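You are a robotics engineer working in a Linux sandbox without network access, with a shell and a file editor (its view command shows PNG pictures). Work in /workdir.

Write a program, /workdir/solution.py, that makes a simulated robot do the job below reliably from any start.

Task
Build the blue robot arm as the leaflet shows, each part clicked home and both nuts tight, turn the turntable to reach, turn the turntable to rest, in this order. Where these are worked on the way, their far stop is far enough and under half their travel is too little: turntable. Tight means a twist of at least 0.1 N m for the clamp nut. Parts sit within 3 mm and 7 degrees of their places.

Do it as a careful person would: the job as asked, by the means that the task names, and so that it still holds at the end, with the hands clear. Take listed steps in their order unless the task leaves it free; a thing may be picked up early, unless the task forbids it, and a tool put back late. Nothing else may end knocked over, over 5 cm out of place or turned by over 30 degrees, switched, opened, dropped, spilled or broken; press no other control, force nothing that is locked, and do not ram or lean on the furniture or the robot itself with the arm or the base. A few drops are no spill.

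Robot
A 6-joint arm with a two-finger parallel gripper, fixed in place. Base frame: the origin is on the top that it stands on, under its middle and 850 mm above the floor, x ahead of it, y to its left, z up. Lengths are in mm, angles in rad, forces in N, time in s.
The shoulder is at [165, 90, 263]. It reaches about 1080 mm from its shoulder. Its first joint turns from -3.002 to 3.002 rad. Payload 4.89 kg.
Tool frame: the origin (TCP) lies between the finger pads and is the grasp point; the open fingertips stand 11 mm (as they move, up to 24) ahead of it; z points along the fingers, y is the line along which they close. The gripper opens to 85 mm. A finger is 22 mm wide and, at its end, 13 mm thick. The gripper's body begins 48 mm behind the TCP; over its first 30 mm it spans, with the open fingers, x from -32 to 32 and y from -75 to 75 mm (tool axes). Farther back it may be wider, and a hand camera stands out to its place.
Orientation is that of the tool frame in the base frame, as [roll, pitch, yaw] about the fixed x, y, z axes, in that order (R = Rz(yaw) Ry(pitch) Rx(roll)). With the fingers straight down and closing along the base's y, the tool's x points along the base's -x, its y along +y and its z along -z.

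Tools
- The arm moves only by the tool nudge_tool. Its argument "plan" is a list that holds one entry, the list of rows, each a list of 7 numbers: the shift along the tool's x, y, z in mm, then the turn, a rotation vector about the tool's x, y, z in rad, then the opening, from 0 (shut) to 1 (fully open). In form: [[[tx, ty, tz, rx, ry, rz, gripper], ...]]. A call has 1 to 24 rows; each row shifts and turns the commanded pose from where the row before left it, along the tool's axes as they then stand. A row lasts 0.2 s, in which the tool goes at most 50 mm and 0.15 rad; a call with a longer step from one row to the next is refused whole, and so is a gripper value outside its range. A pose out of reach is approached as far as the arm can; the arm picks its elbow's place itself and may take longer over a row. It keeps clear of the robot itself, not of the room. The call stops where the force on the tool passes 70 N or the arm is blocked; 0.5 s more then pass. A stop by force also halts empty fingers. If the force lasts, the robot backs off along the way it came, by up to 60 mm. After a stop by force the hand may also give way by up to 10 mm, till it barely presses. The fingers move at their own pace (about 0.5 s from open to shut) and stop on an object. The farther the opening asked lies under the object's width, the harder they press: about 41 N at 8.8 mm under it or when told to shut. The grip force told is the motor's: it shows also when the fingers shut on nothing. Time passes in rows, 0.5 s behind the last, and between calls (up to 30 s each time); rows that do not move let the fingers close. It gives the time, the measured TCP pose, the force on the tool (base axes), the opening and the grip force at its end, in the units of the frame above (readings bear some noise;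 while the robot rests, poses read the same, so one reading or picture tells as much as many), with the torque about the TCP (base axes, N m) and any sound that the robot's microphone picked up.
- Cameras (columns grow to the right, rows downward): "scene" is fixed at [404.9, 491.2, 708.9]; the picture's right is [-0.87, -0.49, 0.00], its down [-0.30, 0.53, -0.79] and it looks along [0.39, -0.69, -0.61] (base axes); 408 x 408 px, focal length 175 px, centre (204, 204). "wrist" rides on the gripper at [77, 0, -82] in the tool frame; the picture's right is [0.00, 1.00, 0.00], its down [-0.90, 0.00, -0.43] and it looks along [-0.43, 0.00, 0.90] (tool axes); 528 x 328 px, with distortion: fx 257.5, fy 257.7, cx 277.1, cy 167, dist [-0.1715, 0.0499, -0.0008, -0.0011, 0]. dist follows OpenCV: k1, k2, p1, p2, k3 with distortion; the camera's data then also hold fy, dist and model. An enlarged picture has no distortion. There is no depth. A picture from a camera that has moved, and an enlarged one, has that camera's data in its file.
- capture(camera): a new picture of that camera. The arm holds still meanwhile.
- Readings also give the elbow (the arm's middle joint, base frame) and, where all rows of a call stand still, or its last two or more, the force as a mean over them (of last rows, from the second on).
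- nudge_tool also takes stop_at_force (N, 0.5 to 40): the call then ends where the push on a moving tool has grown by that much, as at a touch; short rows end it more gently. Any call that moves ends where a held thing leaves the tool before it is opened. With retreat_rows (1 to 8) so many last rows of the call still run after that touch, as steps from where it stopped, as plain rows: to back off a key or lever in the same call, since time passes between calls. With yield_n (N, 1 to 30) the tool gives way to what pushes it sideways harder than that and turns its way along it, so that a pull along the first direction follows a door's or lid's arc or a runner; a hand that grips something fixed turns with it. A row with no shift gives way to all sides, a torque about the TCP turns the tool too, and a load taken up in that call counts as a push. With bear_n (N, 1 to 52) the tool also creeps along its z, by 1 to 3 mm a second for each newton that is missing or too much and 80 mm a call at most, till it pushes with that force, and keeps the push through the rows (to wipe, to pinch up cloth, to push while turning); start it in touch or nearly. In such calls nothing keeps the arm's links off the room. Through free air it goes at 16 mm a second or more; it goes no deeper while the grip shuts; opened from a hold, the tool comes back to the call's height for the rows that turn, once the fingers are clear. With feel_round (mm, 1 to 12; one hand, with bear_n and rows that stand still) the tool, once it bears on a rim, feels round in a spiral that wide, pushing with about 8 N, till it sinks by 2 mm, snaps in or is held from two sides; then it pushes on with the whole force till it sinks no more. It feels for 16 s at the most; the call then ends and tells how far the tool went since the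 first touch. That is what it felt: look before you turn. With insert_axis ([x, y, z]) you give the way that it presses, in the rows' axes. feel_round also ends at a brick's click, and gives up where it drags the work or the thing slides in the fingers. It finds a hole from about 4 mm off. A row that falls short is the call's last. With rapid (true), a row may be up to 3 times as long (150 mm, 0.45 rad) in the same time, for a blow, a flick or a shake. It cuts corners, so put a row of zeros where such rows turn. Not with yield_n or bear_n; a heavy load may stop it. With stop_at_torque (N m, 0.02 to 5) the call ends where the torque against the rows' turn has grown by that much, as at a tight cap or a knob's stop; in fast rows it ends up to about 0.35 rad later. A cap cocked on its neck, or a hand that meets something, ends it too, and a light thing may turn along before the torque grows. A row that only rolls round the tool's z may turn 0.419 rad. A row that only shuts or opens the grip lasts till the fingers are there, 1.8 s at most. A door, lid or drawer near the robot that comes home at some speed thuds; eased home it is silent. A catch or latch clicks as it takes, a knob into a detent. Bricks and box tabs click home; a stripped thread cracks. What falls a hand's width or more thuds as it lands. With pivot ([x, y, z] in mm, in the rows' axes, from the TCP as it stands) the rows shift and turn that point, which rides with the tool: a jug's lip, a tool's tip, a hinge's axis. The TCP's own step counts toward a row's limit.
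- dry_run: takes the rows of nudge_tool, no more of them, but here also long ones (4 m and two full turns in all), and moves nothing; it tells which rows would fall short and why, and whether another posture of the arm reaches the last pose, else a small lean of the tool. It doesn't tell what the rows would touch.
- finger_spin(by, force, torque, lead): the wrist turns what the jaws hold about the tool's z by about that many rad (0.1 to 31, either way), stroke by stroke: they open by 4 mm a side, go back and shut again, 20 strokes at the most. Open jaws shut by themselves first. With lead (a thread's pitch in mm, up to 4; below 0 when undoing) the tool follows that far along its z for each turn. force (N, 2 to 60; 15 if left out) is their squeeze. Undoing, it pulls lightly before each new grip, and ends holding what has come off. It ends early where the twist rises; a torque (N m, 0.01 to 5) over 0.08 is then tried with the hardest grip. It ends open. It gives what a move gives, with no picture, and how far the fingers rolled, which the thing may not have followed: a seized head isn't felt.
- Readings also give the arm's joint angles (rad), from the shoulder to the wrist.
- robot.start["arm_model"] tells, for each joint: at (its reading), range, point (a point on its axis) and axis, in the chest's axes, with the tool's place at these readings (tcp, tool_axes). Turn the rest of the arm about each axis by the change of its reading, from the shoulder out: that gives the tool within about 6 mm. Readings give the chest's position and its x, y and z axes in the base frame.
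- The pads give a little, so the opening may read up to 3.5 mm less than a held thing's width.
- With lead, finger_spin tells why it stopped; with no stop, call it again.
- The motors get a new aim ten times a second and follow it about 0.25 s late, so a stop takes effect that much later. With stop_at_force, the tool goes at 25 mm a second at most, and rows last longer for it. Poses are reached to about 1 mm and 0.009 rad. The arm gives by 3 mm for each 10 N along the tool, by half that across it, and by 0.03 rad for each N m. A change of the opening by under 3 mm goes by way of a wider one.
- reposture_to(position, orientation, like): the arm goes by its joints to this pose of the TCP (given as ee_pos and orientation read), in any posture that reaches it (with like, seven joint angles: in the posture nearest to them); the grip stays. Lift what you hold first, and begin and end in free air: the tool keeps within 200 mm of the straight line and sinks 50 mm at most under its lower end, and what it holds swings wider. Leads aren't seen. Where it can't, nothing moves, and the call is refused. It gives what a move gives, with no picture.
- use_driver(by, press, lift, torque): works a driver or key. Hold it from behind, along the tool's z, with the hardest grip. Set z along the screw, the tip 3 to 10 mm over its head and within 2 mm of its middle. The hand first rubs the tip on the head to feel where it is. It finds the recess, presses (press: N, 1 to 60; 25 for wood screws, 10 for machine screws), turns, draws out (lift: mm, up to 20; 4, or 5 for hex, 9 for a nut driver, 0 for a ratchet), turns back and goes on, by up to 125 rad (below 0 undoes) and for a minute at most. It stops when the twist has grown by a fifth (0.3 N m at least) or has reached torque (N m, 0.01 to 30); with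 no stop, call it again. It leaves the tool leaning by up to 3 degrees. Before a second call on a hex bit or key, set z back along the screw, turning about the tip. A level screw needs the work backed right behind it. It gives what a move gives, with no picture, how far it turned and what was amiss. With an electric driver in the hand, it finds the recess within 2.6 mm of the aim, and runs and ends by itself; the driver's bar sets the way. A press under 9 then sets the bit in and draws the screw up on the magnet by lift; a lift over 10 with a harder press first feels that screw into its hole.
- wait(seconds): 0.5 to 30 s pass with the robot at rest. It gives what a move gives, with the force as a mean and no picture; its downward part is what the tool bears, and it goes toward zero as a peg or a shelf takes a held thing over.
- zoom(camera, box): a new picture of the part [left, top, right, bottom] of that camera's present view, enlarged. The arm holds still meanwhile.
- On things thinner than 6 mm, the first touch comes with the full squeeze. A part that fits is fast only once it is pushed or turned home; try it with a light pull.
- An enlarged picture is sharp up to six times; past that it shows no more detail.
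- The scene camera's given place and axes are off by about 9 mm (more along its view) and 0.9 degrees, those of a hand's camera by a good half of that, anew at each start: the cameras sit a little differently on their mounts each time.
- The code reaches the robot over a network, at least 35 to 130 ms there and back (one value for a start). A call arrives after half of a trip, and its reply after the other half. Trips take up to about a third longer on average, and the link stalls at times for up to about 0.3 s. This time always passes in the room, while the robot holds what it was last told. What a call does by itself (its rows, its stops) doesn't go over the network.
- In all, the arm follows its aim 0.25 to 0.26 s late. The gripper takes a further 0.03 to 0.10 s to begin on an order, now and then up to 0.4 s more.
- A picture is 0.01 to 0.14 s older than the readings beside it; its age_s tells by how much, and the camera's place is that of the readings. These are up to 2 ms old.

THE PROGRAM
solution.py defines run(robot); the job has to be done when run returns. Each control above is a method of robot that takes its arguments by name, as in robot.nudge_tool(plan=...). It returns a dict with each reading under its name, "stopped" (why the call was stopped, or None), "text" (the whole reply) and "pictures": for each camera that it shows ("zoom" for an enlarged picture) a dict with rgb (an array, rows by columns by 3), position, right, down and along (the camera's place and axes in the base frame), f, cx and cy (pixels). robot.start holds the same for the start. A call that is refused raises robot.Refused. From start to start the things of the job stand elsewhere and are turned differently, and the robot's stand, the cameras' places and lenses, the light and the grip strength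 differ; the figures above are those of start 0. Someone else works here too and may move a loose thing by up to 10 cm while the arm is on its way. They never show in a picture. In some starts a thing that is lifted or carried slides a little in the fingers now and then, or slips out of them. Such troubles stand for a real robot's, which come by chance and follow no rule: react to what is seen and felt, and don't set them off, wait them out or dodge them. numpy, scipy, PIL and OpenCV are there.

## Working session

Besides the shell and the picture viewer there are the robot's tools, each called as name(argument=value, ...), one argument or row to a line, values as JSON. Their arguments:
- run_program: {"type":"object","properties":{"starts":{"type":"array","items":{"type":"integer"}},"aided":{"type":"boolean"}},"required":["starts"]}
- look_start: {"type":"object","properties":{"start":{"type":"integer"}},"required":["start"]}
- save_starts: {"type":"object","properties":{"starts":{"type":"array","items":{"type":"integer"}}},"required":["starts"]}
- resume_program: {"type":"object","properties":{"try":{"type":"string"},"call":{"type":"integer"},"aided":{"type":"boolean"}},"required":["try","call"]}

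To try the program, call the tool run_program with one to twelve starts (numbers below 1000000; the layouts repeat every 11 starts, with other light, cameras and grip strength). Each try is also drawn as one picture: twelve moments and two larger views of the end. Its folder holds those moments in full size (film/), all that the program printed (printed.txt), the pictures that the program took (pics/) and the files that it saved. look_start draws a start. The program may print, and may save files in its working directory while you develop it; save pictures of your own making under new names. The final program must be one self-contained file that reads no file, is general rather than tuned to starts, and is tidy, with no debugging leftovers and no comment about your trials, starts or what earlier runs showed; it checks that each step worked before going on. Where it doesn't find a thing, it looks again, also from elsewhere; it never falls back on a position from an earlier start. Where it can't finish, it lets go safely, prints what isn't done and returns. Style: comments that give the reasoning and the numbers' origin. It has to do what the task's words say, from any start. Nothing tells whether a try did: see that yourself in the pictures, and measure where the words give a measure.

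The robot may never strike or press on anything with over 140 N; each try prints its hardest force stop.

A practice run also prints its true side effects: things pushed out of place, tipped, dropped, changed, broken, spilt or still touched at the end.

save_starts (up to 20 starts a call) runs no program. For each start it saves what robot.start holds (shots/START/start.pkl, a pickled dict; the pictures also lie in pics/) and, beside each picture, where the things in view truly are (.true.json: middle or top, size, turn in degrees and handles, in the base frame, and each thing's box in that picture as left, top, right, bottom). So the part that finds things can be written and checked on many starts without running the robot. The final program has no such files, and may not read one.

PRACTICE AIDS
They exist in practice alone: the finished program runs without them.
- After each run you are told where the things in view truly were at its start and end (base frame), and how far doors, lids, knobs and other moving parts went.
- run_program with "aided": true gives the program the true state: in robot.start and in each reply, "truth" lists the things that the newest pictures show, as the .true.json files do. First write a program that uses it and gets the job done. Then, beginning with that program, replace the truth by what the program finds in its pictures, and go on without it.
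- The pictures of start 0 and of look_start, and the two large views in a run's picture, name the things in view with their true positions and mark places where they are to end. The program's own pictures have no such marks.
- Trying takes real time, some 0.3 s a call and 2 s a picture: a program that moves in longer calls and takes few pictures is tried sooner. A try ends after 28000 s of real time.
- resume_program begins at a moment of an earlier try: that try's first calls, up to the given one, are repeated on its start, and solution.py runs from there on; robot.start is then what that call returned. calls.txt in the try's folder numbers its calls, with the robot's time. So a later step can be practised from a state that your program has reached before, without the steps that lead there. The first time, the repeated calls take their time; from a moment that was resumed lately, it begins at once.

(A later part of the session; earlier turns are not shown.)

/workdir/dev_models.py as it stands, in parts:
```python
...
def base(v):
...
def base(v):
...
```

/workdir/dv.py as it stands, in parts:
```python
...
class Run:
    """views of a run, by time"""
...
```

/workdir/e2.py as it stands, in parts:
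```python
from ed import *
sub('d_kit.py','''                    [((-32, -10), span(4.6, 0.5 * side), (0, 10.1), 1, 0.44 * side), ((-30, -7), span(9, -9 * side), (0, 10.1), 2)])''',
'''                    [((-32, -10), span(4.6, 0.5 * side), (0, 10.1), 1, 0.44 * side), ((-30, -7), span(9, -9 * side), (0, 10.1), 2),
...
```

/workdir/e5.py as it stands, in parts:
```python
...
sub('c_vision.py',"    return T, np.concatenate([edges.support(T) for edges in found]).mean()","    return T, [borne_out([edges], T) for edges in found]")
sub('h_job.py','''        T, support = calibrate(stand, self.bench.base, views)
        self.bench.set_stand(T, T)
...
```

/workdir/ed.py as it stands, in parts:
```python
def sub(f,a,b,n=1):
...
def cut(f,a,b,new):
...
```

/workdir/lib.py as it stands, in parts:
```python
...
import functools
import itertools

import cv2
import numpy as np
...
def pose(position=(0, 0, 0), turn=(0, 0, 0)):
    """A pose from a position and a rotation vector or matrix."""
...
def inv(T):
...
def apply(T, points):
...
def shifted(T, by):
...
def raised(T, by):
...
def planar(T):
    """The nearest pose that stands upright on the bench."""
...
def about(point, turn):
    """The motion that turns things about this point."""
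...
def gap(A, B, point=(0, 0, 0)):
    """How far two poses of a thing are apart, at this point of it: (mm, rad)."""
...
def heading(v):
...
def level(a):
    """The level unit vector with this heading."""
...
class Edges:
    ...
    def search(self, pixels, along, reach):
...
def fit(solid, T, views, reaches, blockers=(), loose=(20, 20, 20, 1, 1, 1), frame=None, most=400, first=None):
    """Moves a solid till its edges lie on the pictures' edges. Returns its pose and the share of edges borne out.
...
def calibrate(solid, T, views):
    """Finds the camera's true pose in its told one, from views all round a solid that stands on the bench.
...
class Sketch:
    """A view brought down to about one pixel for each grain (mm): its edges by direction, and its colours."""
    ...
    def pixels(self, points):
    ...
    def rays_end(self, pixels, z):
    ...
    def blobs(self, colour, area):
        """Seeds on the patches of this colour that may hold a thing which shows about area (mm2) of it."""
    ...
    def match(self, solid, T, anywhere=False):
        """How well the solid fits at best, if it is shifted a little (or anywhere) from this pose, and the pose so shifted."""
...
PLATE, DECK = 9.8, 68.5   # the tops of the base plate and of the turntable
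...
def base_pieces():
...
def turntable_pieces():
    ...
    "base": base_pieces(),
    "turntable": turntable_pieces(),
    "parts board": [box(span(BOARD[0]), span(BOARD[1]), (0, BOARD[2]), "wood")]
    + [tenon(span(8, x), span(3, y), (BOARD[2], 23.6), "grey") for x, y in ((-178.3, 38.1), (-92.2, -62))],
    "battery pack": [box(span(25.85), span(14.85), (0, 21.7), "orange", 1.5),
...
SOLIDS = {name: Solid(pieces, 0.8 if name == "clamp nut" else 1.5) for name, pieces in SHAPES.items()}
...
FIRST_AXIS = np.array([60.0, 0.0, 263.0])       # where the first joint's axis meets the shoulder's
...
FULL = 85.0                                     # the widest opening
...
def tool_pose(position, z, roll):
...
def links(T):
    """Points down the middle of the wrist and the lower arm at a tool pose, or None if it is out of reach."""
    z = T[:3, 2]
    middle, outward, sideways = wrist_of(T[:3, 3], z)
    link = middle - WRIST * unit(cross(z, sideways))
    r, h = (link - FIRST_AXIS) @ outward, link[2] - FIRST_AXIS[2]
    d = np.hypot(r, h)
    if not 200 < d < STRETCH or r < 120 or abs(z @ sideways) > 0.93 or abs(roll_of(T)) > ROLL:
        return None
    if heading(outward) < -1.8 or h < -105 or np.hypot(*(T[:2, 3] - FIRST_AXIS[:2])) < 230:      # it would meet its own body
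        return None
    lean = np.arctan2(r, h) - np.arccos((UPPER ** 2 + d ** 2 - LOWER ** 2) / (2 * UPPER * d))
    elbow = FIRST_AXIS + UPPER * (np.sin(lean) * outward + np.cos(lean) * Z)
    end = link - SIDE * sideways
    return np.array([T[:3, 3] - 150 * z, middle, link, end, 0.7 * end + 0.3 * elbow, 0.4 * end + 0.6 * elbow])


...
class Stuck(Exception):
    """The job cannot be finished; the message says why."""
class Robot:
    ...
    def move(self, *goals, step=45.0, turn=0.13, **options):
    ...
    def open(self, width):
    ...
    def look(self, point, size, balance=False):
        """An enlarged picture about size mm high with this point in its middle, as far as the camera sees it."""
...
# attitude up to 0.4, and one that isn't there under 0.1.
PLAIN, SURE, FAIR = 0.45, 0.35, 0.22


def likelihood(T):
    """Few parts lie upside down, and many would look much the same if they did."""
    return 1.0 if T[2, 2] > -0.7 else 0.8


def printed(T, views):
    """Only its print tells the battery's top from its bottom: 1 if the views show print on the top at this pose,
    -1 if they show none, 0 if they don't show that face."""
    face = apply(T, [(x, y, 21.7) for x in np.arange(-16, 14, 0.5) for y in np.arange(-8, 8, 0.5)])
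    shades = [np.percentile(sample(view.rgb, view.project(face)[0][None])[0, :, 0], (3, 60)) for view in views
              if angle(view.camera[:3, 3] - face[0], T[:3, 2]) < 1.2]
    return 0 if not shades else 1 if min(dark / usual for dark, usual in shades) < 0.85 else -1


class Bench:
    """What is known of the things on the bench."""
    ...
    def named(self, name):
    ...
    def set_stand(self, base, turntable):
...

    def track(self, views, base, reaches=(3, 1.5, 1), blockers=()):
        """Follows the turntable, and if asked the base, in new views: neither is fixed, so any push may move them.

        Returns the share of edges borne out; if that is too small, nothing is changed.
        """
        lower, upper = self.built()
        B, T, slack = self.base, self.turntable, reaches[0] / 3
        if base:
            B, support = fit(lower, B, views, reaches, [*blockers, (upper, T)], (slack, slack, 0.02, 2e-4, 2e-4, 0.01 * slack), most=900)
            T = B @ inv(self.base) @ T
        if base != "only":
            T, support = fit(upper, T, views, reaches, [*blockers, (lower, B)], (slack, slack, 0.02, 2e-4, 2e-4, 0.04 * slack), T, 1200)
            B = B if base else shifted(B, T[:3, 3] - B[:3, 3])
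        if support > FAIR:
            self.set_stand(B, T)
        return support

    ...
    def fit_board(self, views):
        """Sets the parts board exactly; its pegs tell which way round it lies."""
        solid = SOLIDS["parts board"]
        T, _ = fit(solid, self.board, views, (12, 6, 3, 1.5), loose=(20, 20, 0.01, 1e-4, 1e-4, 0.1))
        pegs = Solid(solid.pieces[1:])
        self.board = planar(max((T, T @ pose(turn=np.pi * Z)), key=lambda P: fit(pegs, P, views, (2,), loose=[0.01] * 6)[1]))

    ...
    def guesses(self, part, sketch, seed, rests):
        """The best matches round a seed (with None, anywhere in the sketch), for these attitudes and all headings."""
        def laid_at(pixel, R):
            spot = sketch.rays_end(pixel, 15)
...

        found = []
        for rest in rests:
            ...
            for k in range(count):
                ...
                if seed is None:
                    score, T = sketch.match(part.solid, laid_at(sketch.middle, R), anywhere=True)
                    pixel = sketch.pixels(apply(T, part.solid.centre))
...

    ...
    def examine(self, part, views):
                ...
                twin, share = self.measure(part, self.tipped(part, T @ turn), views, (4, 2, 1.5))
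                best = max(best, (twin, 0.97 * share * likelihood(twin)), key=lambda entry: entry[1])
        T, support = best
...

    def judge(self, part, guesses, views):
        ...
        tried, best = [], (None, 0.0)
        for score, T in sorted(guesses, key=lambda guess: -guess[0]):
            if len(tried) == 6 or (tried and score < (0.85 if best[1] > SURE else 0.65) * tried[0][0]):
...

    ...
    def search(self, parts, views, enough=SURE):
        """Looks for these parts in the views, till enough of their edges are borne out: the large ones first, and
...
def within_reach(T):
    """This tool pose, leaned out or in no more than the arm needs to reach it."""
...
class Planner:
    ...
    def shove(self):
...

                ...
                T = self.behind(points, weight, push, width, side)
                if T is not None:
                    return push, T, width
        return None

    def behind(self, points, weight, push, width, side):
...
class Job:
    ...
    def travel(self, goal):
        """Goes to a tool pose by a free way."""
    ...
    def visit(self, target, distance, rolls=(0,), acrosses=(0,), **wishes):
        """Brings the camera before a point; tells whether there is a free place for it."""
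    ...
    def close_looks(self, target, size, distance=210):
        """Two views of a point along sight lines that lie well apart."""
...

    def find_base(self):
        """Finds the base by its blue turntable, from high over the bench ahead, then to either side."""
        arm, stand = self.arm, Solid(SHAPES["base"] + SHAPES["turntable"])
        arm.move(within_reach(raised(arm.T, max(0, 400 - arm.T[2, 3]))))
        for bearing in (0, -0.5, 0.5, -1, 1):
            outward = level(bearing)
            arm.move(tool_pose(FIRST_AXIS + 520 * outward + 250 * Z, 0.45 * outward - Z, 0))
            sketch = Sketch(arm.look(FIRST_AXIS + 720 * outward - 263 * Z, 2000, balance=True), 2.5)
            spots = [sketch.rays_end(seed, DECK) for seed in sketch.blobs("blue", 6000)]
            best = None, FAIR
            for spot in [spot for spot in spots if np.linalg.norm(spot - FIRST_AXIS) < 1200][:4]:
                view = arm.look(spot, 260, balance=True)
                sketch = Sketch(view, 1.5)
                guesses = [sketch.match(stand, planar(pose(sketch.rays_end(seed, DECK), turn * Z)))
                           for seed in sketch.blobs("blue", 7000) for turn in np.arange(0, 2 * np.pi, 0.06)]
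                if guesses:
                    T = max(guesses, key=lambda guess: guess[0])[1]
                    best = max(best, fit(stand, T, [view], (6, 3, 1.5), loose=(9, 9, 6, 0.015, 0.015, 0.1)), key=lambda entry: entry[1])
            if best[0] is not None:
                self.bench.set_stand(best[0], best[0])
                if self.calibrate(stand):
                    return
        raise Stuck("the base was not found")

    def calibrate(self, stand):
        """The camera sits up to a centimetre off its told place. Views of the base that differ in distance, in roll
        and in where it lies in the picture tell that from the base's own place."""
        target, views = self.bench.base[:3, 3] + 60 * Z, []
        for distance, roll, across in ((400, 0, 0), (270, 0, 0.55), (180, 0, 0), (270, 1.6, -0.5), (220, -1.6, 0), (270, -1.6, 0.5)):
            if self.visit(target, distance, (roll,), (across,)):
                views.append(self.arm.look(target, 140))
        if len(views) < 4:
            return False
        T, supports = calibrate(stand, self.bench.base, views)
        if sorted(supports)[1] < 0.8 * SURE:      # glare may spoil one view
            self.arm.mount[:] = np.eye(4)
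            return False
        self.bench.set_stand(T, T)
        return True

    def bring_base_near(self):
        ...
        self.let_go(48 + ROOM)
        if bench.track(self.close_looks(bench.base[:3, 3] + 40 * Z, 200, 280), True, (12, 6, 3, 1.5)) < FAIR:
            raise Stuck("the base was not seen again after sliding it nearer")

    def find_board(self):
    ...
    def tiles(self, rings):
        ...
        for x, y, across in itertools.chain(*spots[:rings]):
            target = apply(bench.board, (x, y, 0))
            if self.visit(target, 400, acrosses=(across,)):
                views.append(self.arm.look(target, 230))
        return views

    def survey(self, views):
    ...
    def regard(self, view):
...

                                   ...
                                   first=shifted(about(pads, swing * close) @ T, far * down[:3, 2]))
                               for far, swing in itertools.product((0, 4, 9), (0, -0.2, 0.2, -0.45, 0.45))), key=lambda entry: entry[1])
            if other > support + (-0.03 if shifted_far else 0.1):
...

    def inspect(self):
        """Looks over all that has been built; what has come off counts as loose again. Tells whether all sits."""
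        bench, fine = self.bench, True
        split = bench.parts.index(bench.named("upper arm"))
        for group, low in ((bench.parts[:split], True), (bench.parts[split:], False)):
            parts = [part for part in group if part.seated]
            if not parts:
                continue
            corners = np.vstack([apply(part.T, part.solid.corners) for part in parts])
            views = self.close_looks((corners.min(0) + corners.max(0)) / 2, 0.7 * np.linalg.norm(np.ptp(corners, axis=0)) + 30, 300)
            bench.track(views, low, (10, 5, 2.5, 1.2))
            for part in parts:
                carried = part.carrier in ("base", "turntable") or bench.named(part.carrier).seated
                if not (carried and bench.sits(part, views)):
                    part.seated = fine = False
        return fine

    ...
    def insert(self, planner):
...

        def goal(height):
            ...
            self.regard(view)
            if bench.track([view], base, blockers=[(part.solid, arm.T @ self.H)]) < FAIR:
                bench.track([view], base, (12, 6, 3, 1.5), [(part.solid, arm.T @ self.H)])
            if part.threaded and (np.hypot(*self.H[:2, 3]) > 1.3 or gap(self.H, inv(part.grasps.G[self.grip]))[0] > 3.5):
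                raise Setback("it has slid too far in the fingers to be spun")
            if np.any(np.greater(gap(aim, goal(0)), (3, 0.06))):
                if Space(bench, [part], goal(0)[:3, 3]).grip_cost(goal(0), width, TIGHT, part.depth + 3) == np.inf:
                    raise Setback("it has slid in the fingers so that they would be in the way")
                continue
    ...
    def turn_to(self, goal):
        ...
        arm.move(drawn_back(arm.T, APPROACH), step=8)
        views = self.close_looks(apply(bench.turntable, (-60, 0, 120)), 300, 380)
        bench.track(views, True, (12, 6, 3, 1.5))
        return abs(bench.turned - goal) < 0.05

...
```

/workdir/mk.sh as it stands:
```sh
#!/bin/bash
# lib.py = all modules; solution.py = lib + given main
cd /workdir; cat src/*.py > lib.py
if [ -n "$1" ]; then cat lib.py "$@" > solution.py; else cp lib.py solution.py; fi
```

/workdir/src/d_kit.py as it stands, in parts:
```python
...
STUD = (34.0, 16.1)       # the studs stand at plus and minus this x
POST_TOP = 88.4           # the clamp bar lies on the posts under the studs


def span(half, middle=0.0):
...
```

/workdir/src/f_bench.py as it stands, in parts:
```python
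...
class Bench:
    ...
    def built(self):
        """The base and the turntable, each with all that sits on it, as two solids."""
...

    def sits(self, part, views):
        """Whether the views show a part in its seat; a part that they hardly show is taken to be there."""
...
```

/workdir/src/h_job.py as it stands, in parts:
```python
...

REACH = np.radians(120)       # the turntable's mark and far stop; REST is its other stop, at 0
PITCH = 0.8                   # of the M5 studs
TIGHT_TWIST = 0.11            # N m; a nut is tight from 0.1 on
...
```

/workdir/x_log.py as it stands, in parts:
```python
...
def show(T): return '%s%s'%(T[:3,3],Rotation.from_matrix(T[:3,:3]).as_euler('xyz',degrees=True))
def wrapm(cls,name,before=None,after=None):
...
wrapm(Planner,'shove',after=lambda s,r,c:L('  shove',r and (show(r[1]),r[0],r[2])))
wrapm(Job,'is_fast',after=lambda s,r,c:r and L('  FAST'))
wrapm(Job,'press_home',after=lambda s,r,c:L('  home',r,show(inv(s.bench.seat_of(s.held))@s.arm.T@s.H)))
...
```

```bash
cd /workdir && cat runs/02[145]_*/log.txt | grep " track " | awk '{print $3}' | sort -n | awk '{a[NR]=$1} END{print NR; for(i=1;i<=30;i++) printf "%s ",a[i]; print ""; print a[int(NR*.1)],a[int(NR/2)]}'; grep -c . runs/024_*/log.txt; cat src/c_vision.py | sed -n 1,358p
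```

```text
362
0.29 0.31 0.32 0.32 0.32 0.32 0.32 0.33 0.34 0.34 0.34 0.34 0.34 0.34 0.35 0.35 0.35 0.36 0.36 0.36 0.36 0.36 0.37 0.37 0.37 0.37 0.38 0.38 0.38 0.38 
0.38 0.50
runs/024_start10/log.txt:191
runs/024_start11/log.txt:186
runs/024_start14/log.txt:187
runs/024_start15/log.txt:186
runs/024_start18/log.txt:188
runs/024_start21/log.txt:191
runs/024_start22/log.txt:176
runs/024_start23/log.txt:200
# ---------------------------------------------------------------- pictures

# Middle hue and its half width (degrees), then the saturations between which the colour becomes sure.
HUES = {"blue": (229, 17, 0.18, 0.5), "green": (163, 28, 0.15, 0.45), "red": (1, 11, 0.35, 0.65),
        "purple": (270, 22, 0.15, 0.45), "orange": (26, 11, 0.6, 0.8), "gold": (41, 11, 0.64, 0.8),
        "wood": (33, 14, 0.15, 0.3)}


def ramp(x, zero, one):
    return np.clip((x - zero) / (one - zero), 0, 1)


def colour_maps(rgb):
    """For each pixel of a white-balanced picture (the bench reads 1), how well it goes with each of COLOURS (0 to 255)."""
    hue, saturation, value = cv2.split(cv2.cvtColor(rgb + np.float32(0.01), cv2.COLOR_RGB2HSV))
    maps = np.full(rgb.shape[:2] + (len(COLOURS),), 255, np.uint8)
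    vivid = saturation * np.clip(0.6 + 0.45 * value, 1, 1.3)        # strong light washes colours out
    lit = 255 * ramp(value, 0.02, 0.05)
    for name, (middle, width, pale, strong) in HUES.items():
        off = np.abs((hue - middle + 180) % 360 - 180)
        maps[..., COLOURS.index(name)] = ramp(off, 1.5 * width, 0.8 * width) * ramp(vivid, pale, strong) * lit
    plain = ramp(saturation, 0.5, 0.3)
    maps[..., COLOURS.index("black")] = 255 * np.maximum(ramp(value, 0.3, 0.12), 0.3 * plain)
    maps[..., COLOURS.index("white")] = 255 * plain * ramp(value, 0.08, 0.25)
    maps[..., COLOURS.index("grey")] = 255 * np.maximum(plain, 0.3)
    # Brass is golden only in places; elsewhere it gleams or mirrors the bench.
    sheen = np.maximum(0.7 * ramp(abs(hue - 44), 24, 14) * ramp(saturation, 0.05, 0.2), 0.3 * plain)
    maps[..., COLOURS.index("brass")] = np.maximum(maps[..., COLOURS.index("gold")], 255 * sheen)
    return maps


def white_of(rgb):
    """How the white bench reads in a picture: the bright ones among its pale pixels, short of glare."""
    pixels = rgb[::3, ::3].reshape(-1, 3).astype(float)
    pixels = pixels[(pixels.min(1) > 0.6 * pixels.max(1)) & (pixels.max(1) < 254)]
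    if len(pixels) < 50:
        return np.full(3, 200.0)
    return np.median(pixels[np.argsort(pixels.sum(1))[int(0.6 * len(pixels)):int(0.9 * len(pixels))]], 0)


class View:
    """An enlarged picture (these have no distortion) with its camera's pose."""

    def __init__(self, picture, mount, white):
        self.rgb = picture["rgb"].astype(np.float32) / np.asarray(white, np.float32)
        self.f = picture["f"]
        self.centre = np.array([picture["cx"], picture["cy"]]) - 0.5      # a pixel's middle is at its number
        self.centre_pixel = np.array(self.rgb.shape[1::-1]) / 2
        self.told = pose(picture["position"], axes(picture["along"], np.asarray(picture["right"], float)))
        self.mount = mount
        self.hand = None              # (solid, pose) of the fingers, which hide a part of the picture
        self.levels = {}

    @property
    def camera(self):
        return self.told @ self.mount

    def project(self, points):
        local = apply(inv(self.camera), points)
        return self.centre + self.f * local[..., :2] / local[..., 2:], local[..., 2]

    def rays(self, pixels):
        flat = (np.asarray(pixels, float) - self.centre) / self.f
        return unit(np.concatenate([flat, np.ones_like(flat[..., :1])], -1)) @ self.camera[:3, :3].T

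    def on_plane(self, pixels, z):
        rays, origin = self.rays(pixels), self.camera[:3, 3]
        return origin + rays * (z - origin[2]) / rays[..., 2:]

    def inside(self, pixels, margin=0):
        return np.all((pixels >= margin) & (pixels <= np.array(self.rgb.shape[1::-1]) - 1 - margin), axis=-1)

    def scale(self, point):
        """Pixels for each mm at this point."""
        return self.f / self.project(point)[1]

    def blurred(self, step):
        """Tones and colour maps, smoothed for reading at every step-th pixel."""
        if step not in self.levels:
            soft = cv2.GaussianBlur(self.rgb, (0, 0), 0.7 * step)
            self.levels[step] = soft, colour_maps(soft)
        return self.levels[step]


def sample(image, pixels):
    pixels = pixels.astype(np.float32)
    return cv2.remap(image, pixels[..., 0], pixels[..., 1], cv2.INTER_LINEAR, borderMode=cv2.BORDER_REPLICATE)


def lookup(maps, pixels, channel):
    u = np.clip(np.rint(pixels[..., 0]).astype(int), 0, maps.shape[1] - 1)
    v = np.clip(np.rint(pixels[..., 1]).astype(int), 0, maps.shape[0] - 1)
    return maps[v, u, channel] / 255


# ---------------------------------------------------------------- fitting solids to pictures

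def hidden(points, origin, blockers):
    """Which of these points lie behind one of the (solid, pose) pairs, seen from origin."""
    mask = np.zeros(len(points), bool)
    rays, far = unit(points - origin), np.linalg.norm(points - origin, axis=1)
    for solid, T in blockers:
        middle = apply(T, solid.centre) - origin
        near = np.flatnonzero(~mask & ((rays @ middle) ** 2 >= middle @ middle - solid.reach ** 2))
        if len(near):
            mask[near] = solid.cast(apply(inv(T), origin), rays[near] @ T[:3, :3])[0] < far[near] - 1.5
    return mask


def outline(solid, origin, most=500, aside=0.5):
    """The edge points of a solid that show from origin, all in the solid's own frame.

    Returns their numbers, places, the directions across them and the colours on their two sides
    (-1 where the background shows).
    """
    e = solid.edges
    look = unit(e[:, :3] - origin)
    facing1, facing2 = (look * e[:, 6:9]).sum(1) < 0, (look * e[:, 9:12]).sum(1) < 0
    bend = (e[:, 6:9] * e[:, 9:12]).sum(1)
    rim = facing1 != facing2
    end_on = np.abs((look * e[:, 3:6]).sum(1)) > 0.95
    index = np.flatnonzero((rim | (facing1 & (bend < 0.9))) & ~end_on)
    if len(index) > most:
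        index = index[np.linspace(0, len(index) - 1, most).astype(int)]
    e, look, rim, bend = e[index], look[index], rim[index], bend[index]
    outward = e[:, 6:9] + e[:, 9:12]
    across = unit(np.cross(e[:, 3:6], look))
    across *= np.where((across * outward).sum(1) < 0, -1, 1)[:, None]
    # A rounded edge shows where the sight line grazes it, or, seen from the front, at its crest.
    points = e[:, :3] + e[:, 12:13] * (np.where(rim[:, None], across, unit(outward)) - outward / (1 + bend[:, None]))
    far = np.linalg.norm(e[:, :3] - origin, axis=1)
    free = solid.cast(origin, look, shrink=0.05)[0] > far - 0.3
    index, points, across, far, corner = index[free], points[free], across[free], far[free], e[free, :3]
    colours, normals = [], []
    for sign in (-1, 1):
        length, face = solid.cast(origin, unit(corner + sign * aside * across - origin))
        colours.append(np.where(np.isfinite(length), solid.colours[solid.owner[face]], -1))
        normals.append(solid.planes[face, :3])
    shows = (colours[0] != colours[1]) | ((colours[0] >= 0) & ((normals[0] * normals[1]).sum(1) < 0.9))
    return index[shows], points[shows], across[shows], np.column_stack(colours)[shows]


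class Edges:
    """A solid's edge points in one view, each with the likeliest picture edges found across it."""

    def __init__(self, solid, T, view, reach, blockers, most):
        origin = view.camera[:3, 3]
        index, points, across, colours = outline(solid, apply(inv(T), origin), most)
        world = apply(T, points)
        pixels, depth = view.project(world)
        keep = view.inside(pixels, 3) & (depth > 20)
        keep[keep] = ~hidden(world[keep], origin, list(blockers) + ([view.hand] if view.hand else []))
        self.view, self.index, self.points, self.colours = view, index[keep], points[keep], colours[keep]
        pixels, world = pixels[keep], world[keep]
        along = unit(view.project(world + 0.1 * solid.edges[self.index, 3:6] @ T[:3, :3].T)[0] - pixels)
        normal = along[:, ::-1] * [1, -1]
        side = view.project(world + 0.1 * across[keep] @ T[:3, :3].T)[0] - pixels
        self.normal = normal * np.where((normal * side).sum(1) < 0, -1, 1)[:, None]
        self.scale = view.scale(apply(T, solid.centre))
        self.found = self.worth = np.zeros((0, 4))
        if len(pixels):
            self.search(pixels, along, reach)

    def search(self, pixels, along, reach):
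        step = int(np.clip(2 ** np.floor(np.log2(reach * self.scale / 8)), 1, 4))
        half = int(reach * self.scale / step) + 4
        tones, maps = self.view.blurred(step)
        line = pixels[:, None] + step * np.arange(-half, half + 1)[:, None] * self.normal[:, None]
        profile = sum(sample(tones, line + k * step * along[:, None]) for k in (-2, 0, 2)) / 3
        change = np.square(profile[:, 2:] - profile[:, :-2])
        slope = np.sqrt(change.sum(2))
        before, here, after = slope[:, :-2], slope[:, 1:-1], slope[:, 2:]
        contrast = (change[:, 1:-1] / (4 * profile[:, 2:-2] + 0.08)).sum(2)       # grain grows with the root of the light
        worth = np.where((here >= before) & (here > after), contrast / (contrast + 0.035 ** 2), 0)
        # The colours on both sides have to be the solid's; a background is anything but the same colour.
        inner, outer = self.colours[:, :1], self.colours[:, 1:]
        own = np.where(inner < 0, outer, inner)
        distinct = own <= COLOURS.index("black")
        for colour, beside in ((inner, line[:, :-4]), (outer, line[:, 4:])):
            match = lookup(maps, beside, np.where(colour < 0, own, colour))
            worth = worth * np.where(colour >= 0, 0.1 + 0.9 * match, 1 - 0.75 * distinct * match)
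        worth = worth * self.view.inside(line[:, 2:-2], 1)
        best = np.argsort(-worth, axis=1)[:, :4]
        before, here, after, self.worth = (np.take_along_axis(a, best, 1) for a in (before, here, after, worth))
        fraction = np.clip(0.5 * (after - before) / np.maximum(2 * here - before - after, 1e-6), -0.5, 0.5)
        self.found = (pixels * self.normal).sum(1)[:, None] + step * (best + 2 - half + fraction)

    def misses(self, T):
        """From each edge point to its candidates, in mm at the solid's distance."""
        return (self.found - (self.view.project(apply(T, self.points))[0] * self.normal).sum(1)[:, None]) / self.scale

    def pulls(self, T, spread):
        """For each point: its expected miss, its weight, and how a shift of the point would change the miss."""
        miss = self.misses(T)
        spread = np.hypot(spread, 0.6 / self.scale)
        chance = self.worth * np.exp(-0.5 * (miss / spread) ** 2)
        total = chance.sum(1)
        camera = self.view.camera
        local = apply(inv(camera), apply(T, self.points))
        lever = np.column_stack([self.normal, -(self.normal * local[:, :2]).sum(1) / local[:, 2]])
        lever *= self.view.f / self.scale / local[:, 2:]
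        weight = total / (total + 0.15) / spread ** 2
        return (chance * miss).sum(1) / (total + 1e-9), weight, lever @ camera[:3, :3].T

    def support(self, T):
        """For each point, from 0 to 1: whether the picture has a fitting edge right there."""
        spread = np.hypot(0.3, 0.8 / self.scale)
        return (self.worth * np.exp(-0.5 * (self.misses(T) / spread) ** 2)).max(1, initial=0)


def borne_out(found, T):
    """The share of a solid's edges that the pictures show: the geometric mean over the two main directions, so that
    a few long lines which happen to run along it count for little."""
    shown = weight = 0.0
    for edges in found:
        spans = edges.normal[:, :, None] * edges.normal[:, None, :]
        whole = spans.sum(0) + 4 * np.eye(2)
        share = np.linalg.det(np.tensordot(edges.support(T), spans, 1)) / np.linalg.det(whole)
        shown += len(spans) * np.sqrt(max(share, 0))
        weight += len(spans)
    return shown / max(weight, 30)


def twisted(T, twist, point):
    return pose(twist[:3]) @ about(point, twist[3:]) @ T


SPREADS = np.array([0.5, 0.5, 0.35, 0.35, 0.25, 0.25, 0.18, 0.18])      # shares of the reach, narrowing step by step
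ALIKE = 0.2                                                             # neighbouring points err alike: five count as one


def fit(solid, T, views, reaches, blockers=(), loose=(20, 20, 20, 1, 1, 1), frame=None, most=400, first=None):
    """Moves a solid till its edges lie on the pictures' edges. Returns its pose and the share of edges borne out.

    reaches tells how far (mm) edges are sought in each round, and loose how far the pose may be from the given one:
    mm along and rad about the axes of frame (if none is given, the base's axes through the solid's middle).
    The search begins at the pose first, if that is given.
    """
    prior, frame = T, pose(apply(T, solid.centre)) if frame is None else frame
    hinge = apply(inv(T), frame[:3, 3])
    T = T if first is None else first
    turned = np.kron(np.eye(2), frame[:3, :3])
    stiffness = turned @ np.diag(1 / np.square(loose)) @ turned.T
    for reach in reaches:
        found = [Edges(solid, T, view, reach, blockers, most) for view in views]
        for spread in reach * SPREADS:
            middle = apply(T, hinge)
            A, b = stiffness.copy(), stiffness @ np.r_[frame[:3, 3] - middle, rotvec(prior @ inv(T))]
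            for edges in found:
                miss, weight, lever = edges.pulls(T, spread)
                J = np.hstack([lever, np.cross(apply(T, edges.points) - middle, lever)])
                A += ALIKE * J.T @ (J * weight[:, None])
                b += ALIKE * J.T @ (weight * miss)
            T = twisted(T, np.linalg.solve(A, b), middle)
    return T, borne_out(found, T)


def calibrate(solid, T, views):
    """Finds the camera's true pose in its told one, from views all round a solid that stands on the bench.

    The views' common mount is changed in place. Returns the solid's pose and each view's share of edges borne out.
    """
    def alone(view):
        """The solid's pose as this view has it: views rolled against each other may disagree by 4 cm."""
        guesses = T, Sketch(view, 3).match(solid, T)[1]
        return max((fit(solid, P, [view], (12, 6, 3, 1.5), loose=(12, 12, 12, 0.02, 0.02, 0.05)) for P in guesses), key=lambda entry: entry[1])[0]

    mount = views[0].mount
    stiffness = 1 / np.square([6, 6, 12, 0.02, 0.02, 0.02, 50, 50, 1])      # the told pose's errors; the solid is free
    for reach in (40, 6, 3, 1.5, 1):
        found = [Edges(solid, T, view, reach, (), 700) if reach < 40 else Edges(solid, alone(view), view, 1.5, (), 700) for view in views]
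        for spread in reach * SPREADS:
            A, b = np.diag(stiffness), -stiffness * np.r_[mount[:3, 3], rotvec(mount), np.zeros(3)]
            for edges in found:
                miss, weight, lever = edges.pulls(T, spread)
                points, camera = apply(T, edges.points), edges.view.camera
                J = np.hstack([-lever @ camera[:3, :3], -np.cross(points - camera[:3, 3], lever) @ camera[:3, :3],
                               lever[:, :2], np.cross(points - T[:3, 3], lever)[:, 2:]])
                A += ALIKE * J.T @ (J * weight[:, None])
                b += ALIKE * J.T @ (weight * miss)
            step = np.linalg.solve(A, b)
            mount[:] = mount @ pose(step[:3], step[3:6])
            T = twisted(T, np.r_[step[6:8], 0, 0, 0, step[8]], T[:3, 3])
    return T, [borne_out([edges], T) for edges in found]


# ---------------------------------------------------------------- searching pictures for solids

BINS = 8          # directions of edges that are told apart
WINDOW = 18       # how far round a seed is searched, in a sketch's pixels
BORDER = 90       # room round a sketch for a window and the longest part


class Sketch:
    """A view brought down to about one pixel for each grain (mm): its edges by direction, and its colours."""

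    def __init__(self, view, grain):
        self.view, self.grain = view, grain
        self.shrink = min(1.0, 1 / (grain * view.scale(view.on_plane(view.centre_pixel, 0))))
        soft = cv2.GaussianBlur(view.rgb, (0, 0), 0.5 / self.shrink)
        small = cv2.resize(soft, None, fx=self.shrink, fy=self.shrink, interpolation=cv2.INTER_LINEAR)
        tones = np.sqrt(small + np.float32(0.02))
        du, dv = (cv2.Sobel(tones, -1, *order) / 4 for order in ((1, 0), (0, 1)))
        uu, uv, vv = (du * du).sum(2), (du * dv).sum(2), (dv * dv).sum(2)
        strength = uu + vv + 0.04 ** 2
        layers = [cv2.dilate(np.maximum((np.cos(a) * (uu - vv) + 2 * np.sin(a) * uv) / strength, 0).astype(np.float32),
                             np.ones((3, 3))) for a in 2 * np.pi * np.arange(BINS) / BINS]
        self.colours = colour_maps(small) / np.float32(255)
        layers = [cv2.blur(layer, (2, 2)) for layer in layers] + list(np.moveaxis(self.colours, 2, 0))
        # Beyond the picture's border all that can be said is "perhaps".
        self.layers = np.pad(np.uint8(np.multiply(layers, 255)), [(0, 0), (BORDER,) * 2, (BORDER,) * 2], constant_values=77)
        self.middle = np.array(small.shape[1::-1]) // 2

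    def pixels(self, points):
        return (self.view.project(points)[0] + 0.5) * self.shrink - 0.5

    def rays_end(self, pixels, z):
        return self.view.on_plane((np.asarray(pixels, float) + 0.5) / self.shrink - 0.5, z)

    def blobs(self, colour, area):
        """Seeds on the patches of this colour that may hold a thing which shows about area (mm2) of it."""
        mask = cv2.morphologyEx(np.uint8(self.colours[..., COLOURS.index(colour)] > 0.5), cv2.MORPH_CLOSE, np.ones((3, 3)))
        count, labels, stats, _ = cv2.connectedComponentsWithStats(mask)
        seeds = []
        for k in range(1, count):
            share = stats[k, cv2.CC_STAT_AREA] * self.grain ** 2 / area
            if 0.2 < share < 8:
                spots = np.argwhere(labels == k)[:, ::-1]
                # A patch that is too large may be several things that touch: its ends are tried too.
                offsets = spots - spots.mean(0)
                along = offsets @ np.linalg.eigh(offsets.T @ offsets)[1][:, 1]
                shares = np.array_split(spots[np.argsort(along)], int(share + 0.6)) if share > 1.4 else []
                seeds += [part.mean(0) for part in [spots] + shares]
        return seeds

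    def match(self, solid, T, anywhere=False):
        """How well the solid fits at best, if it is shifted a little (or anywhere) from this pose, and the pose so shifted."""
        half, stride = (self.middle, 2) if anywhere else (np.array([WINDOW, WINDOW]), 1)
        windows = np.lib.stride_tricks.sliding_window_view(self.layers, 2 * half[::-1] + 1, (1, 2))[..., ::stride, ::stride]
        origin = self.view.camera[:3, 3]
        index, points, across, colours = outline(solid, apply(inv(T), origin), 80 if anywhere else 120, 1.5)
        points, across = apply(T, points), across @ T[:3, :3].T
        here = self.pixels(points)
        du, dv = (self.pixels(points + solid.edges[index, 3:6] @ T[:3, :3].T) - here).T
        direction = np.rint(np.arctan2(du, -dv) * BINS / np.pi).astype(int) % BINS

        def mean(layer, pixels):
            u, v = np.clip(np.rint(pixels).astype(int) + BORDER - half, 0, np.subtract(windows.shape[2:0:-1], 1)).T
            return windows[layer, v, u].sum(0, np.uint16) / (255 * max(len(u), 1))

        beside = np.stack([self.pixels(points + side * max(1.5, self.grain) * across) for side in (-1, 1)], 1)
        own, known = colours.max(1), colours >= 0
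        rim = ~known[:, 1] & (own >= 0) & (own <= COLOURS.index("black"))
        score = (mean(direction, here) * (0.25 + 0.75 * mean(BINS + colours[known], beside[known]))
                 * (1 - 0.6 * mean(BINS + own[rim], 2 * beside[rim, 1] - here[rim])))
        v, u = np.unravel_index(score.argmax(), score.shape)
        middle = apply(T, solid.centre)
        return score[v, u], shifted(T, self.rays_end(self.pixels(middle) + (stride * u, stride * v) - half, middle[2]) - middle)
```

```bash
cd /workdir && for f in runs/018_*/log.txt runs/02[145]_*/log.txt; do python3 - $f <<'EOF'
import sys,re
L=open(sys.argv[1]).read().split('\n'); name=None; out=[]; seen=set(); first=False
for l in L:
    m=re.search(r'== (.*?) +(ASIDE )?rt',l)
    if m: name=m[1]; first=name not in seen; seen.add(name)
    m=re.search(r'^ *(\d+) +examine (\S+).*moved (\S+)',l)
    if m and first:
        if float(m[2])<0.25 or float(m[3])>6: out.append('%s@%s(%s,%s)'%(name,m[1],m[2],m[3]))
        first=False
    if 'no longer' in l: out.append('NL %s@%s'%(name,l.split()[0]))
if out: print(sys.argv[1][5:-8],out)
EOF
done
```

```text
018_start4 ['clamp bar@251(0.01,0.9)']
021_start9 ['NL right clamp nut@637']
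024_start10 ['elbow servo@946(0.00,1.9)']
024_start18 ['NL clamp bar@255']
024_start22 ['NL right clamp nut@572']
025_start27 ['NL battery pack@129', 'NL battery pack@144', 'NL battery pack@157', 'NL battery pack@180', 'NL battery pack@201', 'NL battery pack@216', 'NL battery pack@230', 'NL battery pack@244', 'NL battery pack@269', 'NL battery pack@284', 'NL battery pack@306', 'NL battery pack@323', 'NL battery pack@338', 'NL battery pack@355']
025_start31 ['NL green claw finger@1417']
```

```bash
cd /workdir && python3 - <<'EOF'
exec(open('ed.py').read())
f='h_job.py'
sub(f,'''        if T is not None:
            self.arm.aim = FULL
            self.travel(T)
''','''        if T is not None:
            self.arm.aim = self.arm.aim if self.held else FULL
            self.travel(T)
''')
cut(f,'''    def find_base(self):''','''    def calibrate(self, stand)''','''    def find_base(self):
        """Finds the base by its blue turntable, from high over the bench ahead, then to either side."""
        arm = self.arm
        arm.move(within_reach(raised(arm.T, max(0, 400 - arm.T[2, 3]))))
        for bearing in (0, -0.5, 0.5, -1, 0):
            outward = level(bearing)
            arm.move(tool_pose(FIRST_AXIS + 520 * outward + 250 * Z, 0.45 * outward - Z, 0))
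            sketch = Sketch(arm.look(FIRST_AXIS + 720 * outward - 263 * Z, 2000, balance=True), 2.5)
            spots = [sketch.rays_end(seed, DECK) for seed in sketch.blobs("blue", 6000)]
            spots = [spot for spot in spots if np.linalg.norm(spot - FIRST_AXIS) < 1200][:4]
            T, support = max((spot_stand(arm.look(spot, 260, balance=True)) for spot in spots), key=score_of, default=(None, 0))
            if support > FAIR:
                self.bench.set_stand(T, T)
                if self.calibrate():
                    return
        raise Stuck("the base was not found")

    def seek_base(self):
        """Finds the base anew when it is not where it was: someone may have moved it."""
        bench = self.bench
        old, turned = bench.base, inv(bench.base) @ bench.turntable
        for roll in (0, 1.5, -1.5):
            if self.visit(old[:3, 3], 520, (roll,)):
                view = self.arm.look(old[:3, 3], 440)
                T, _ = spot_stand(view, old)
                bench.set_stand(T, T @ turned)
                if bench.track([view], True, WIDELY) > FAIR:
                    return
                bench.set_stand(old, old @ turned)
        raise Stuck("the base is no longer to be found")

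    def look_at_work(self, point, size, distance):
        """Two views of a point (in the turntable's frame) in which the base and the turntable have been followed."""
        for _ in range(2):
            views = self.close_looks(apply(self.bench.turntable, point), size, distance)
            if self.bench.track(views, True, WIDELY) > FAIR:
                break
            self.seek_base()
        return views

''')
sub(f,'def calibrate(self, stand):','def calibrate(self):')
sub(f,'calibrate(stand, self.bench.base, views)','calibrate(SOLIDS["stand"], self.bench.base, views)')
sub(f,'''        if bench.track(self.close_looks(bench.base[:3, 3] + 40 * Z, 200, 280), True, (12, 6, 3, 1.5)) < FAIR:
            raise Stuck("the base was not seen again after sliding it nearer")
''','''        self.look_at_work(40 * Z, 200, 280)
''')
sub(f,'''            target = apply(bench.board, (x, y, 0))
            if self.visit(target, 400, acrosses=(across,)):
                views.append(self.arm.look(target, 230))
''','''            target = apply(bench.board, (x, y, 0))
            with contextlib.suppress(Setback):        # the tiles overlap, so one that can't be reached may be left out
                if self.visit(target, 400, acrosses=(across,)):
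                    views.append(self.arm.look(target, 230))
''')
cut(f,'''        bench, fine = self.bench, True
        split''','''            for part in parts:
                carried''','''        bench, fine = self.bench, True
        split = bench.parts.index(bench.named("upper arm"))
        for group, low in ((bench.parts[:split], True), (bench.parts[split:], False)):
            parts = [part for part in group if part.seated]
            if not parts:
                continue
            corners = np.vstack([apply(inv(bench.turntable) @ part.T, part.solid.corners) for part in parts])
            middle, size = (corners.min(0) + corners.max(0)) / 2, 0.7 * np.linalg.norm(np.ptp(corners, axis=0)) + 30
            if low:
                views = self.look_at_work(middle, max(size, 160), 300)
            else:
                views = self.close_looks(apply(bench.turntable, middle), size, 300)
                bench.track(views, False, WIDELY)
''')
sub(f,'''            if bench.track([view], base, blockers=[(part.solid, arm.T @ self.H)]) < FAIR:
                bench.track([view], base, (12, 6, 3, 1.5), [(part.solid, arm.T @ self.H)])
''','''            lost = all(bench.track([view], base, reaches, [(part.solid, arm.T @ self.H)]) < FAIR for reaches in (CLOSELY, WIDELY))
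            if lost:
                self.seek_base()
''')
sub(f,'''            if np.any(np.greater(gap(aim, goal(0)), (3, 0.06))):''','''            if lost or np.any(np.greater(gap(aim, goal(0)), (3, 0.06))):''')
sub(f,'''"it has slid in the fingers so that they would be in the way"''','''"as it is held now, the fingers would be in the way"''')
sub(f,'''        views = self.close_looks(apply(bench.turntable, (-60, 0, 120)), 300, 380)
        bench.track(views, True, (12, 6, 3, 1.5))
''','''        self.look_at_work((-60, 0, 120), 300, 380)
''')
f='f_bench.py'
sub(f,'''def track(self, views, base, reaches=(3, 1.5, 1), blockers=()):''','''def track(self, views, base, reaches, blockers=()):''')
sub(f,'''PLAIN, SURE, FAIR = 0.45, 0.35, 0.22
''','''PLAIN, SURE, FAIR = 0.45, 0.35, 0.22
CLOSELY, WIDELY = (3, 1.5, 1), (12, 6, 3, 1.5)        # how far edges are sought, round by round
score_of = operator.itemgetter(1)                     # of a (pose, score) pair


def spot_stand(view, near=None):
    """The base's pose in a view and its share of edges borne out: it is sought at blue patches, or all round near."""
    stand, sketch = SOLIDS["stand"], Sketch(view, 1.5 if near is None else 2)
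    turns = [pose(turn=turn * Z) for turn in np.arange(0, 2 * np.pi, 0.06)]
    if near is None:
        poses = [planar(pose(sketch.rays_end(seed, DECK))) @ turn for seed in sketch.blobs("blue", 7000) for turn in turns]
    else:
        poses = [sketch.match(stand, near @ turn, anywhere=True)[0] for turn in turns]
    if not poses:
        return None, 0.0
    T, _ = max((sketch.match(stand, T) for T in poses), key=score_of)
    return fit(stand, T, [view], (6, 3, 1.5), loose=(9, 9, 6, 0.015, 0.015, 0.1))
''')
# Sketch.match returns (pose, score) like the fits do
sub('c_vision.py','''        return score[v, u], shifted(T, self.rays_end(self.pixels(middle) + (stride * u, stride * v) - half, middle[2]) - middle)''',
'''        return shifted(T, self.rays_end(self.pixels(middle) + (stride * u, stride * v) - half, middle[2]) - middle), score[v, u]''')
sub('c_vision.py','''"""How well the solid fits at best, if it is shifted a little (or anywhere) from this pose, and the pose so shifted."""''','''"""The pose at which the solid fits best if it is shifted a little (or anywhere) from this one, and how well."""''')
sub('c_vision.py','Sketch(view, 3).match(solid, T)[1]','Sketch(view, 3).match(solid, T)[0]')
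sub('c_vision.py','''        return max((fit(solid, P, [view], (12, 6, 3, 1.5), loose=(12, 12, 12, 0.02, 0.02, 0.05)) for P in guesses), key=lambda entry: entry[1])[0]''',
'''        return max((fit(solid, P, [view], WIDELY, loose=(12, 12, 12, 0.02, 0.02, 0.05)) for P in guesses), key=score_of)[0]''')
sub(f,'''CLOSELY, WIDELY = (3, 1.5, 1), (12, 6, 3, 1.5)        # how far edges are sought, round by round
score_of = operator.itemgetter(1)                     # of a (pose, score) pair
''','')
sub('c_vision.py','''ALIKE = 0.2                                                             # neighbouring points err alike: five count as one
''','''ALIKE = 0.2                                                             # neighbouring points err alike: five count as one
CLOSELY, WIDELY = (3, 1.5, 1), (12, 6, 3, 1.5)                          # how far edges are sought, round by round
score_of = operator.itemgetter(1)                                       # of a (pose, score) pair
''')
sub('a_head.py','import itertools\n','import itertools\nimport operator\n')
sub(f,'score, T = sketch.match(part.solid, laid_at(sketch.middle, R), anywhere=True)','T, _ = sketch.match(part.solid, laid_at(sketch.middle, R), anywhere=True)')
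sub(f,'for score, T in sorted(guesses, key=lambda guess: -guess[0]):','for T, score in sorted(guesses, key=score_of, reverse=True):')
sub(f,'''(twin, 0.97 * share * likelihood(twin)), key=lambda entry: entry[1])''','''(twin, 0.97 * share * likelihood(twin)), key=score_of)''')
sub(f,'self.board, views, (12, 6, 3, 1.5), loose','self.board, views, WIDELY, loose')
sub('h_job.py','''(0, -0.2, 0.2, -0.45, 0.45))), key=lambda entry: entry[1])''','''(0, -0.2, 0.2, -0.45, 0.45))), key=score_of)''')
sub('d_kit.py','''    "turntable": turntable_pieces(),
''','''    "turntable": turntable_pieces(),
    "stand": base_pieces() + turntable_pieces(),
''')
sub('e_arm.py','''    if heading(outward) < -1.8 or h < -105 or np.hypot(*(T[:2, 3] - FIRST_AXIS[:2])) < 230:      # it would meet its own body
        return None
''','''    out = (T[:3, 3] - FIRST_AXIS) * (1, 1, 0)
    if heading(outward) < -1.8 or heading(out) > 0.85 or h < -105 or out @ out < 230 ** 2:       # it would meet its own body
        return None
''')
sub('x_log.py',"wrapm(Job,'is_fast'","wrapm(Job,'seek_base',before=lambda s:s.bench.base,after=lambda s,r,c:L('  SOUGHT BASE',show(inv(c)@s.bench.base)))\nwrapm(Job,'is_fast'")
EOF
./mk.sh; grep -n "\.match(\|guesses" lib.py | cut -c1-170; grep -n "def \|class " dv.py
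```

```text
490:        guesses = T, Sketch(view, 3).match(solid, T)[0]
491:        return max((fit(solid, P, [view], WIDELY, loose=(12, 12, 12, 0.02, 0.02, 0.05)) for P in guesses), key=score_of)[0]
1006:        poses = [sketch.match(stand, near @ turn, anywhere=True)[0] for turn in turns]
1009:    T, _ = max((sketch.match(stand, T) for T in poses), key=score_of)
1154:    def guesses(self, part, sketch, seed, rests):
1168:                    T, _ = sketch.match(part.solid, laid_at(sketch.middle, R), anywhere=True)
1170:                found.append(sketch.match(part.solid, laid_at(pixel, R)))
1206:    def judge(self, part, guesses, views):
1207:        """Fits the best few distinct guesses to all views; returns the best pose and its share of edges borne out."""
1209:        for T, score in sorted(guesses, key=score_of, reverse=True):
1257:                guesses = [guess for sketch, seed in seeds for guess in self.guesses(part, sketch, seed, rests)]
1258:                T, support = self.judge(part, guesses, views)
4:def show(T): return '%s %s'%(T[:3,3].round(1),Rotation.from_matrix(T[:3,:3]).as_euler('xyz',degrees=True).round(1))
5:def truth(s):
11:def mkview(d,mount,white):
14:def overlay(view,items,zoom=1):
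22:def montage(ims,cols,name='m.png'):
29:class Run:
31:    def __init__(s,r,st):
38:    def view(s,i,width=85):
41:    def before(s,t,n=2,width=85):
44:    def examines(s):
51:def load_state(f):
55:def why(b,p,twist=0):
```

```bash
cd /workdir && python3 - <<'EOF'
exec(open('ed.py').read())
f='h_job.py'
cut(f,'''    def seek_base(self):''','''    def look_at_work''','''    def seek_base(self):
        """Finds the base anew when it is not as it was: someone may have moved it."""
        last = self.bench.base[:3, 3]
        if not any(self.visit(last, 520, (roll,)) and self.bench.spot_work(self.arm.look(last, 440)) for roll in (0, 1.5, -1.5)):
            raise Stuck("the base is no longer to be found")

''')
sub(f,'''REACH = np.radians(120)       # the turntable's mark and far stop; REST is its other stop, at 0
''','')
sub('d_kit.py','''POST_TOP = 88.4           # the clamp bar lies on the posts under the studs
''','''POST_TOP = 88.4           # the clamp bar lies on the posts under the studs
REACH = np.radians(120)   # the turntable's mark and far stop; REST is its other stop, at 0
''')
sub('f_bench.py','''    def sits(self, part, views):''','''    def spot_work(self, view):
        """Finds the base, and the turntable's angle on it, anywhere in a view; tells whether it did."""
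        known, B = (self.base, self.turntable), planar(spot_stand(view, self.base)[0])
        sketch, upper = Sketch(view, 2), self.built()[1]
        self.set_stand(B, max((B @ pose(turn=a * Z) for a in np.linspace(0, REACH, 31)), key=lambda T: sketch.match(upper, T)[1]))
        found = self.track([view], True, WIDELY) > FAIR
        if not found:
            self.set_stand(*known)
        return found

    def sits(self, part, views):''')
EOF
./mk.sh; sed -n 27,54p dv.py; tail -12 runs/025_start24/log.txt | cut -c1-200
```

```text
import re,os
from PIL import Image
class Run:
    """views of a run, by time"""
    def __init__(s,r,st):
        s.d=glob.glob('/workdir/runs/%03d_start%d'%(r,st))[0]; s.log=open(s.d+'/log.txt').read().split('\n')
        l=[x for x in s.log if 'calibrated True' in x][0]; n=[float(v) for v in re.findall(r'-?\d+\.?\d*',l.split('True')[1])]
        s.base=pose(n[:3],np.radians(n[5])*Z); s.mount=pose(n[6:9],np.array(n[9:12])/1000)
        s.calls=[(int(a.split()[0]),float(a.split()[1])) for a in open(s.d+'/calls.txt') if 'zoom' in a and a.split()[0].isdigit()]
        s.files=sorted(glob.glob(s.d+'/pics/*_zoom.png'),key=lambda f:int(os.path.basename(f).split('_')[0]))
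        s.white=white_of(np.array(Image.open(s.files[1]).convert('RGB')))
    def view(s,i,width=85):
        f=s.files[i]; d=json.load(open(f[:-3]+'json')); d['rgb']=np.array(Image.open(f).convert('RGB'))
        v=View(d,s.mount,s.white); v.hand=hand_solid(width),v.told@inv(CAMERA); return v
    def before(s,t,n=2,width=85):
        k=[i for i,c in enumerate(s.calls) if c[1]<=t+0.6][-n:]
        return [s.view(i,width) for i in k]
    def examines(s):
        cur=None
        for l in s.log:
            if '==' in l: cur=l.split('==')[1].split('  ')[0].replace('ASIDE','').split(' rt')[0].strip()
            if ' examine ' in l:
                n=[float(v) for v in re.findall(r'-?\d+\.?\d*',l.split('moved')[0])]
                yield cur,n[0],n[1],pose(n[2:5],Rotation.from_euler('xyz',n[5:8],degrees=True).as_matrix())
def load_state(f):
    d=pickle.load(open(f,'rb')); b=Bench(); b.base,b.turntable,b.board=d['base'],d['turntable'],d['board']
    for p,(T,s) in zip(b.parts,d['parts']): p.T,p.seated=T,s
    return b,d
1610   sits forearm True 0.41 0.43 [-0.1  0.  -1.2][ 0.7  0.3 -0.1] 
1610   sits claw plate True 0.47 0.51 [-0.4 -0.2 -1. ][ 0.5  0.6 -0.3] 
1610   sits claw servo True 0.46 0.47 [-0.4 -0.2  0.3][ 0.3  0.6 -0.1] 
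1610   sits green claw finger True 0.46 0.46 [-0.   0.1 -0.2][ 1.5  0.1 -0.4] 
1610   sits blue claw finger True 0.56 0.57 [-0.2  0.2 -0.2][ 1.  -0.4  0.9] 
1640      nudge_ {'stop_at_force': 4} [939.5 152.9 242.8] F [-2.3 -1.1 -0.3] w22.4 ['stopped in row 4: force']
1654   track 0.49 [-0.5 -0.6  0. ][ 0.  0. -1.] angle 119.2 ['o108', 'o109']
1654 turned True 119.2
1686      nudge_ {'stop_at_force': 4} [778.6 183.  242.9] F [ 0.8 -2.9  0.6] w22.3 ['stopped in row 5: force']
1695   track 0.44 [-0.6 -0.6  0. ][ 0.   0.  -0.8] angle -1.0 ['o110', 'o111']
1695 turned True -1.0
1700 END rt 2332 cpu 300
```

```bash
cd /workdir && cat > t28.py <<'EOF'
exec(open('dv.py').read())
rng=np.random.default_rng(0)
for st in (24,26,31):
    R=Run(25,st); n=len(R.files)
    for i,k in ((n-4,14),(n-3,14),(n-2,14),(n-1,14),(2,0)):
        b=Bench()
        for p in b.parts[:k]: p.seated=True
        P=shifted(R.base,100*level(rng.uniform(0,7)))@pose(turn=Z*rng.uniform(-1,1)); b.set_stand(P,P)
        t0=time.time(); ok=b.spot_work(R.view(i))
        print(st,i,ok,show(inv(R.base)@b.base),'%.1f'%np.degrees(b.turned),'%.0fs'%(time.time()-t0),flush=True)
    print('first',[(show(inv(R.base)@T),round(s,2)) for T,s in [spot_stand(R.view(1))] if T is not None])
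EOF
timeout 550 python3 t28.py
```

```text
24 148 True [-0.7  0.6  0. ] [0.  0.  0.2] 119.3 3s
24 149 True [0.8 0.6 0. ] [0.  0.  0.1] 118.9 4s
24 150 True [-0.2  0.1  0. ] [0.  0.  0.5] -1.0 3s
24 151 True [-0.8  0.2  0. ] [0.  0.  0.3] -1.0 3s
24 2 True [-0.   0.1  0. ] [0. 0. 0.] 0.2 2s
first [('[ 0.9  0.7 -1.8] [ 0. -0.  0.]', np.float64(0.51))]
26 173 True [-0.4  0.6  0. ] [0.  0.  0.3] 118.8 3s
26 174 True [-0.7 -0.7  0. ] [ 0.   0.  -0.1] 119.1 3s
26 175 True [ 0.1 -0.3  0. ] [0.  0.  0.4] -1.4 3s
26 176 True [-1.5  1.7  0. ] [0.  0.  4.6] -5.5 4s
26 2 True [ 0.1 -0.   0. ] [0.  0.  0.2] -0.0 2s
first [('[ 0.9  0.9 -1.9] [0.2 0.2 0.1]', np.float64(0.47))]
31 157 True [-0.2  1.1  0. ] [0.  0.  0.3] 120.2 4s
31 158 True [-0.2  0.3  0. ] [0.  0.  0.2] 120.1 4s
31 159 True [-0.1 -0.3  0. ] [0.  0.  0.6] 0.1 3s
31 160 True [-0.3  1.1  0. ] [0.  0.  0.4] 0.2 3s
31 2 True [0.4 0.3 0. ] [0.  0.  0.2] 0.0 2s
first [('[ 1.3  1.3 -2.1] [0.2 0.2 0.2]', np.float64(0.49))]
```

```bash
cd /workdir && cat > x_base.py <<'EOF'


# ======== dev test: makes believe that the base stands elsewhere, to exercise the search for it
FAKED=set()
def b_insert(s,planner):
    pick=int(s.arm.lens['f']*1000)%6
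    if s.held.name=={0:'battery pack',1:'elbow servo',2:'clamp bar'}.get(pick) and not FAKED:
        FAKED.add(1); D=about(s.bench.base[:3,3],0.15*Z); D=shifted(D,-95*s.bench.base[:3,1])
        s.bench.set_stand(D@s.bench.base,D@s.bench.turntable); L('  FAKED BASE')
wrapm(Job,'insert',before=b_insert)
EOF
./mk.sh x_log.py x_base.py; python3 -c "import solution"
```

```text
(no output)
```

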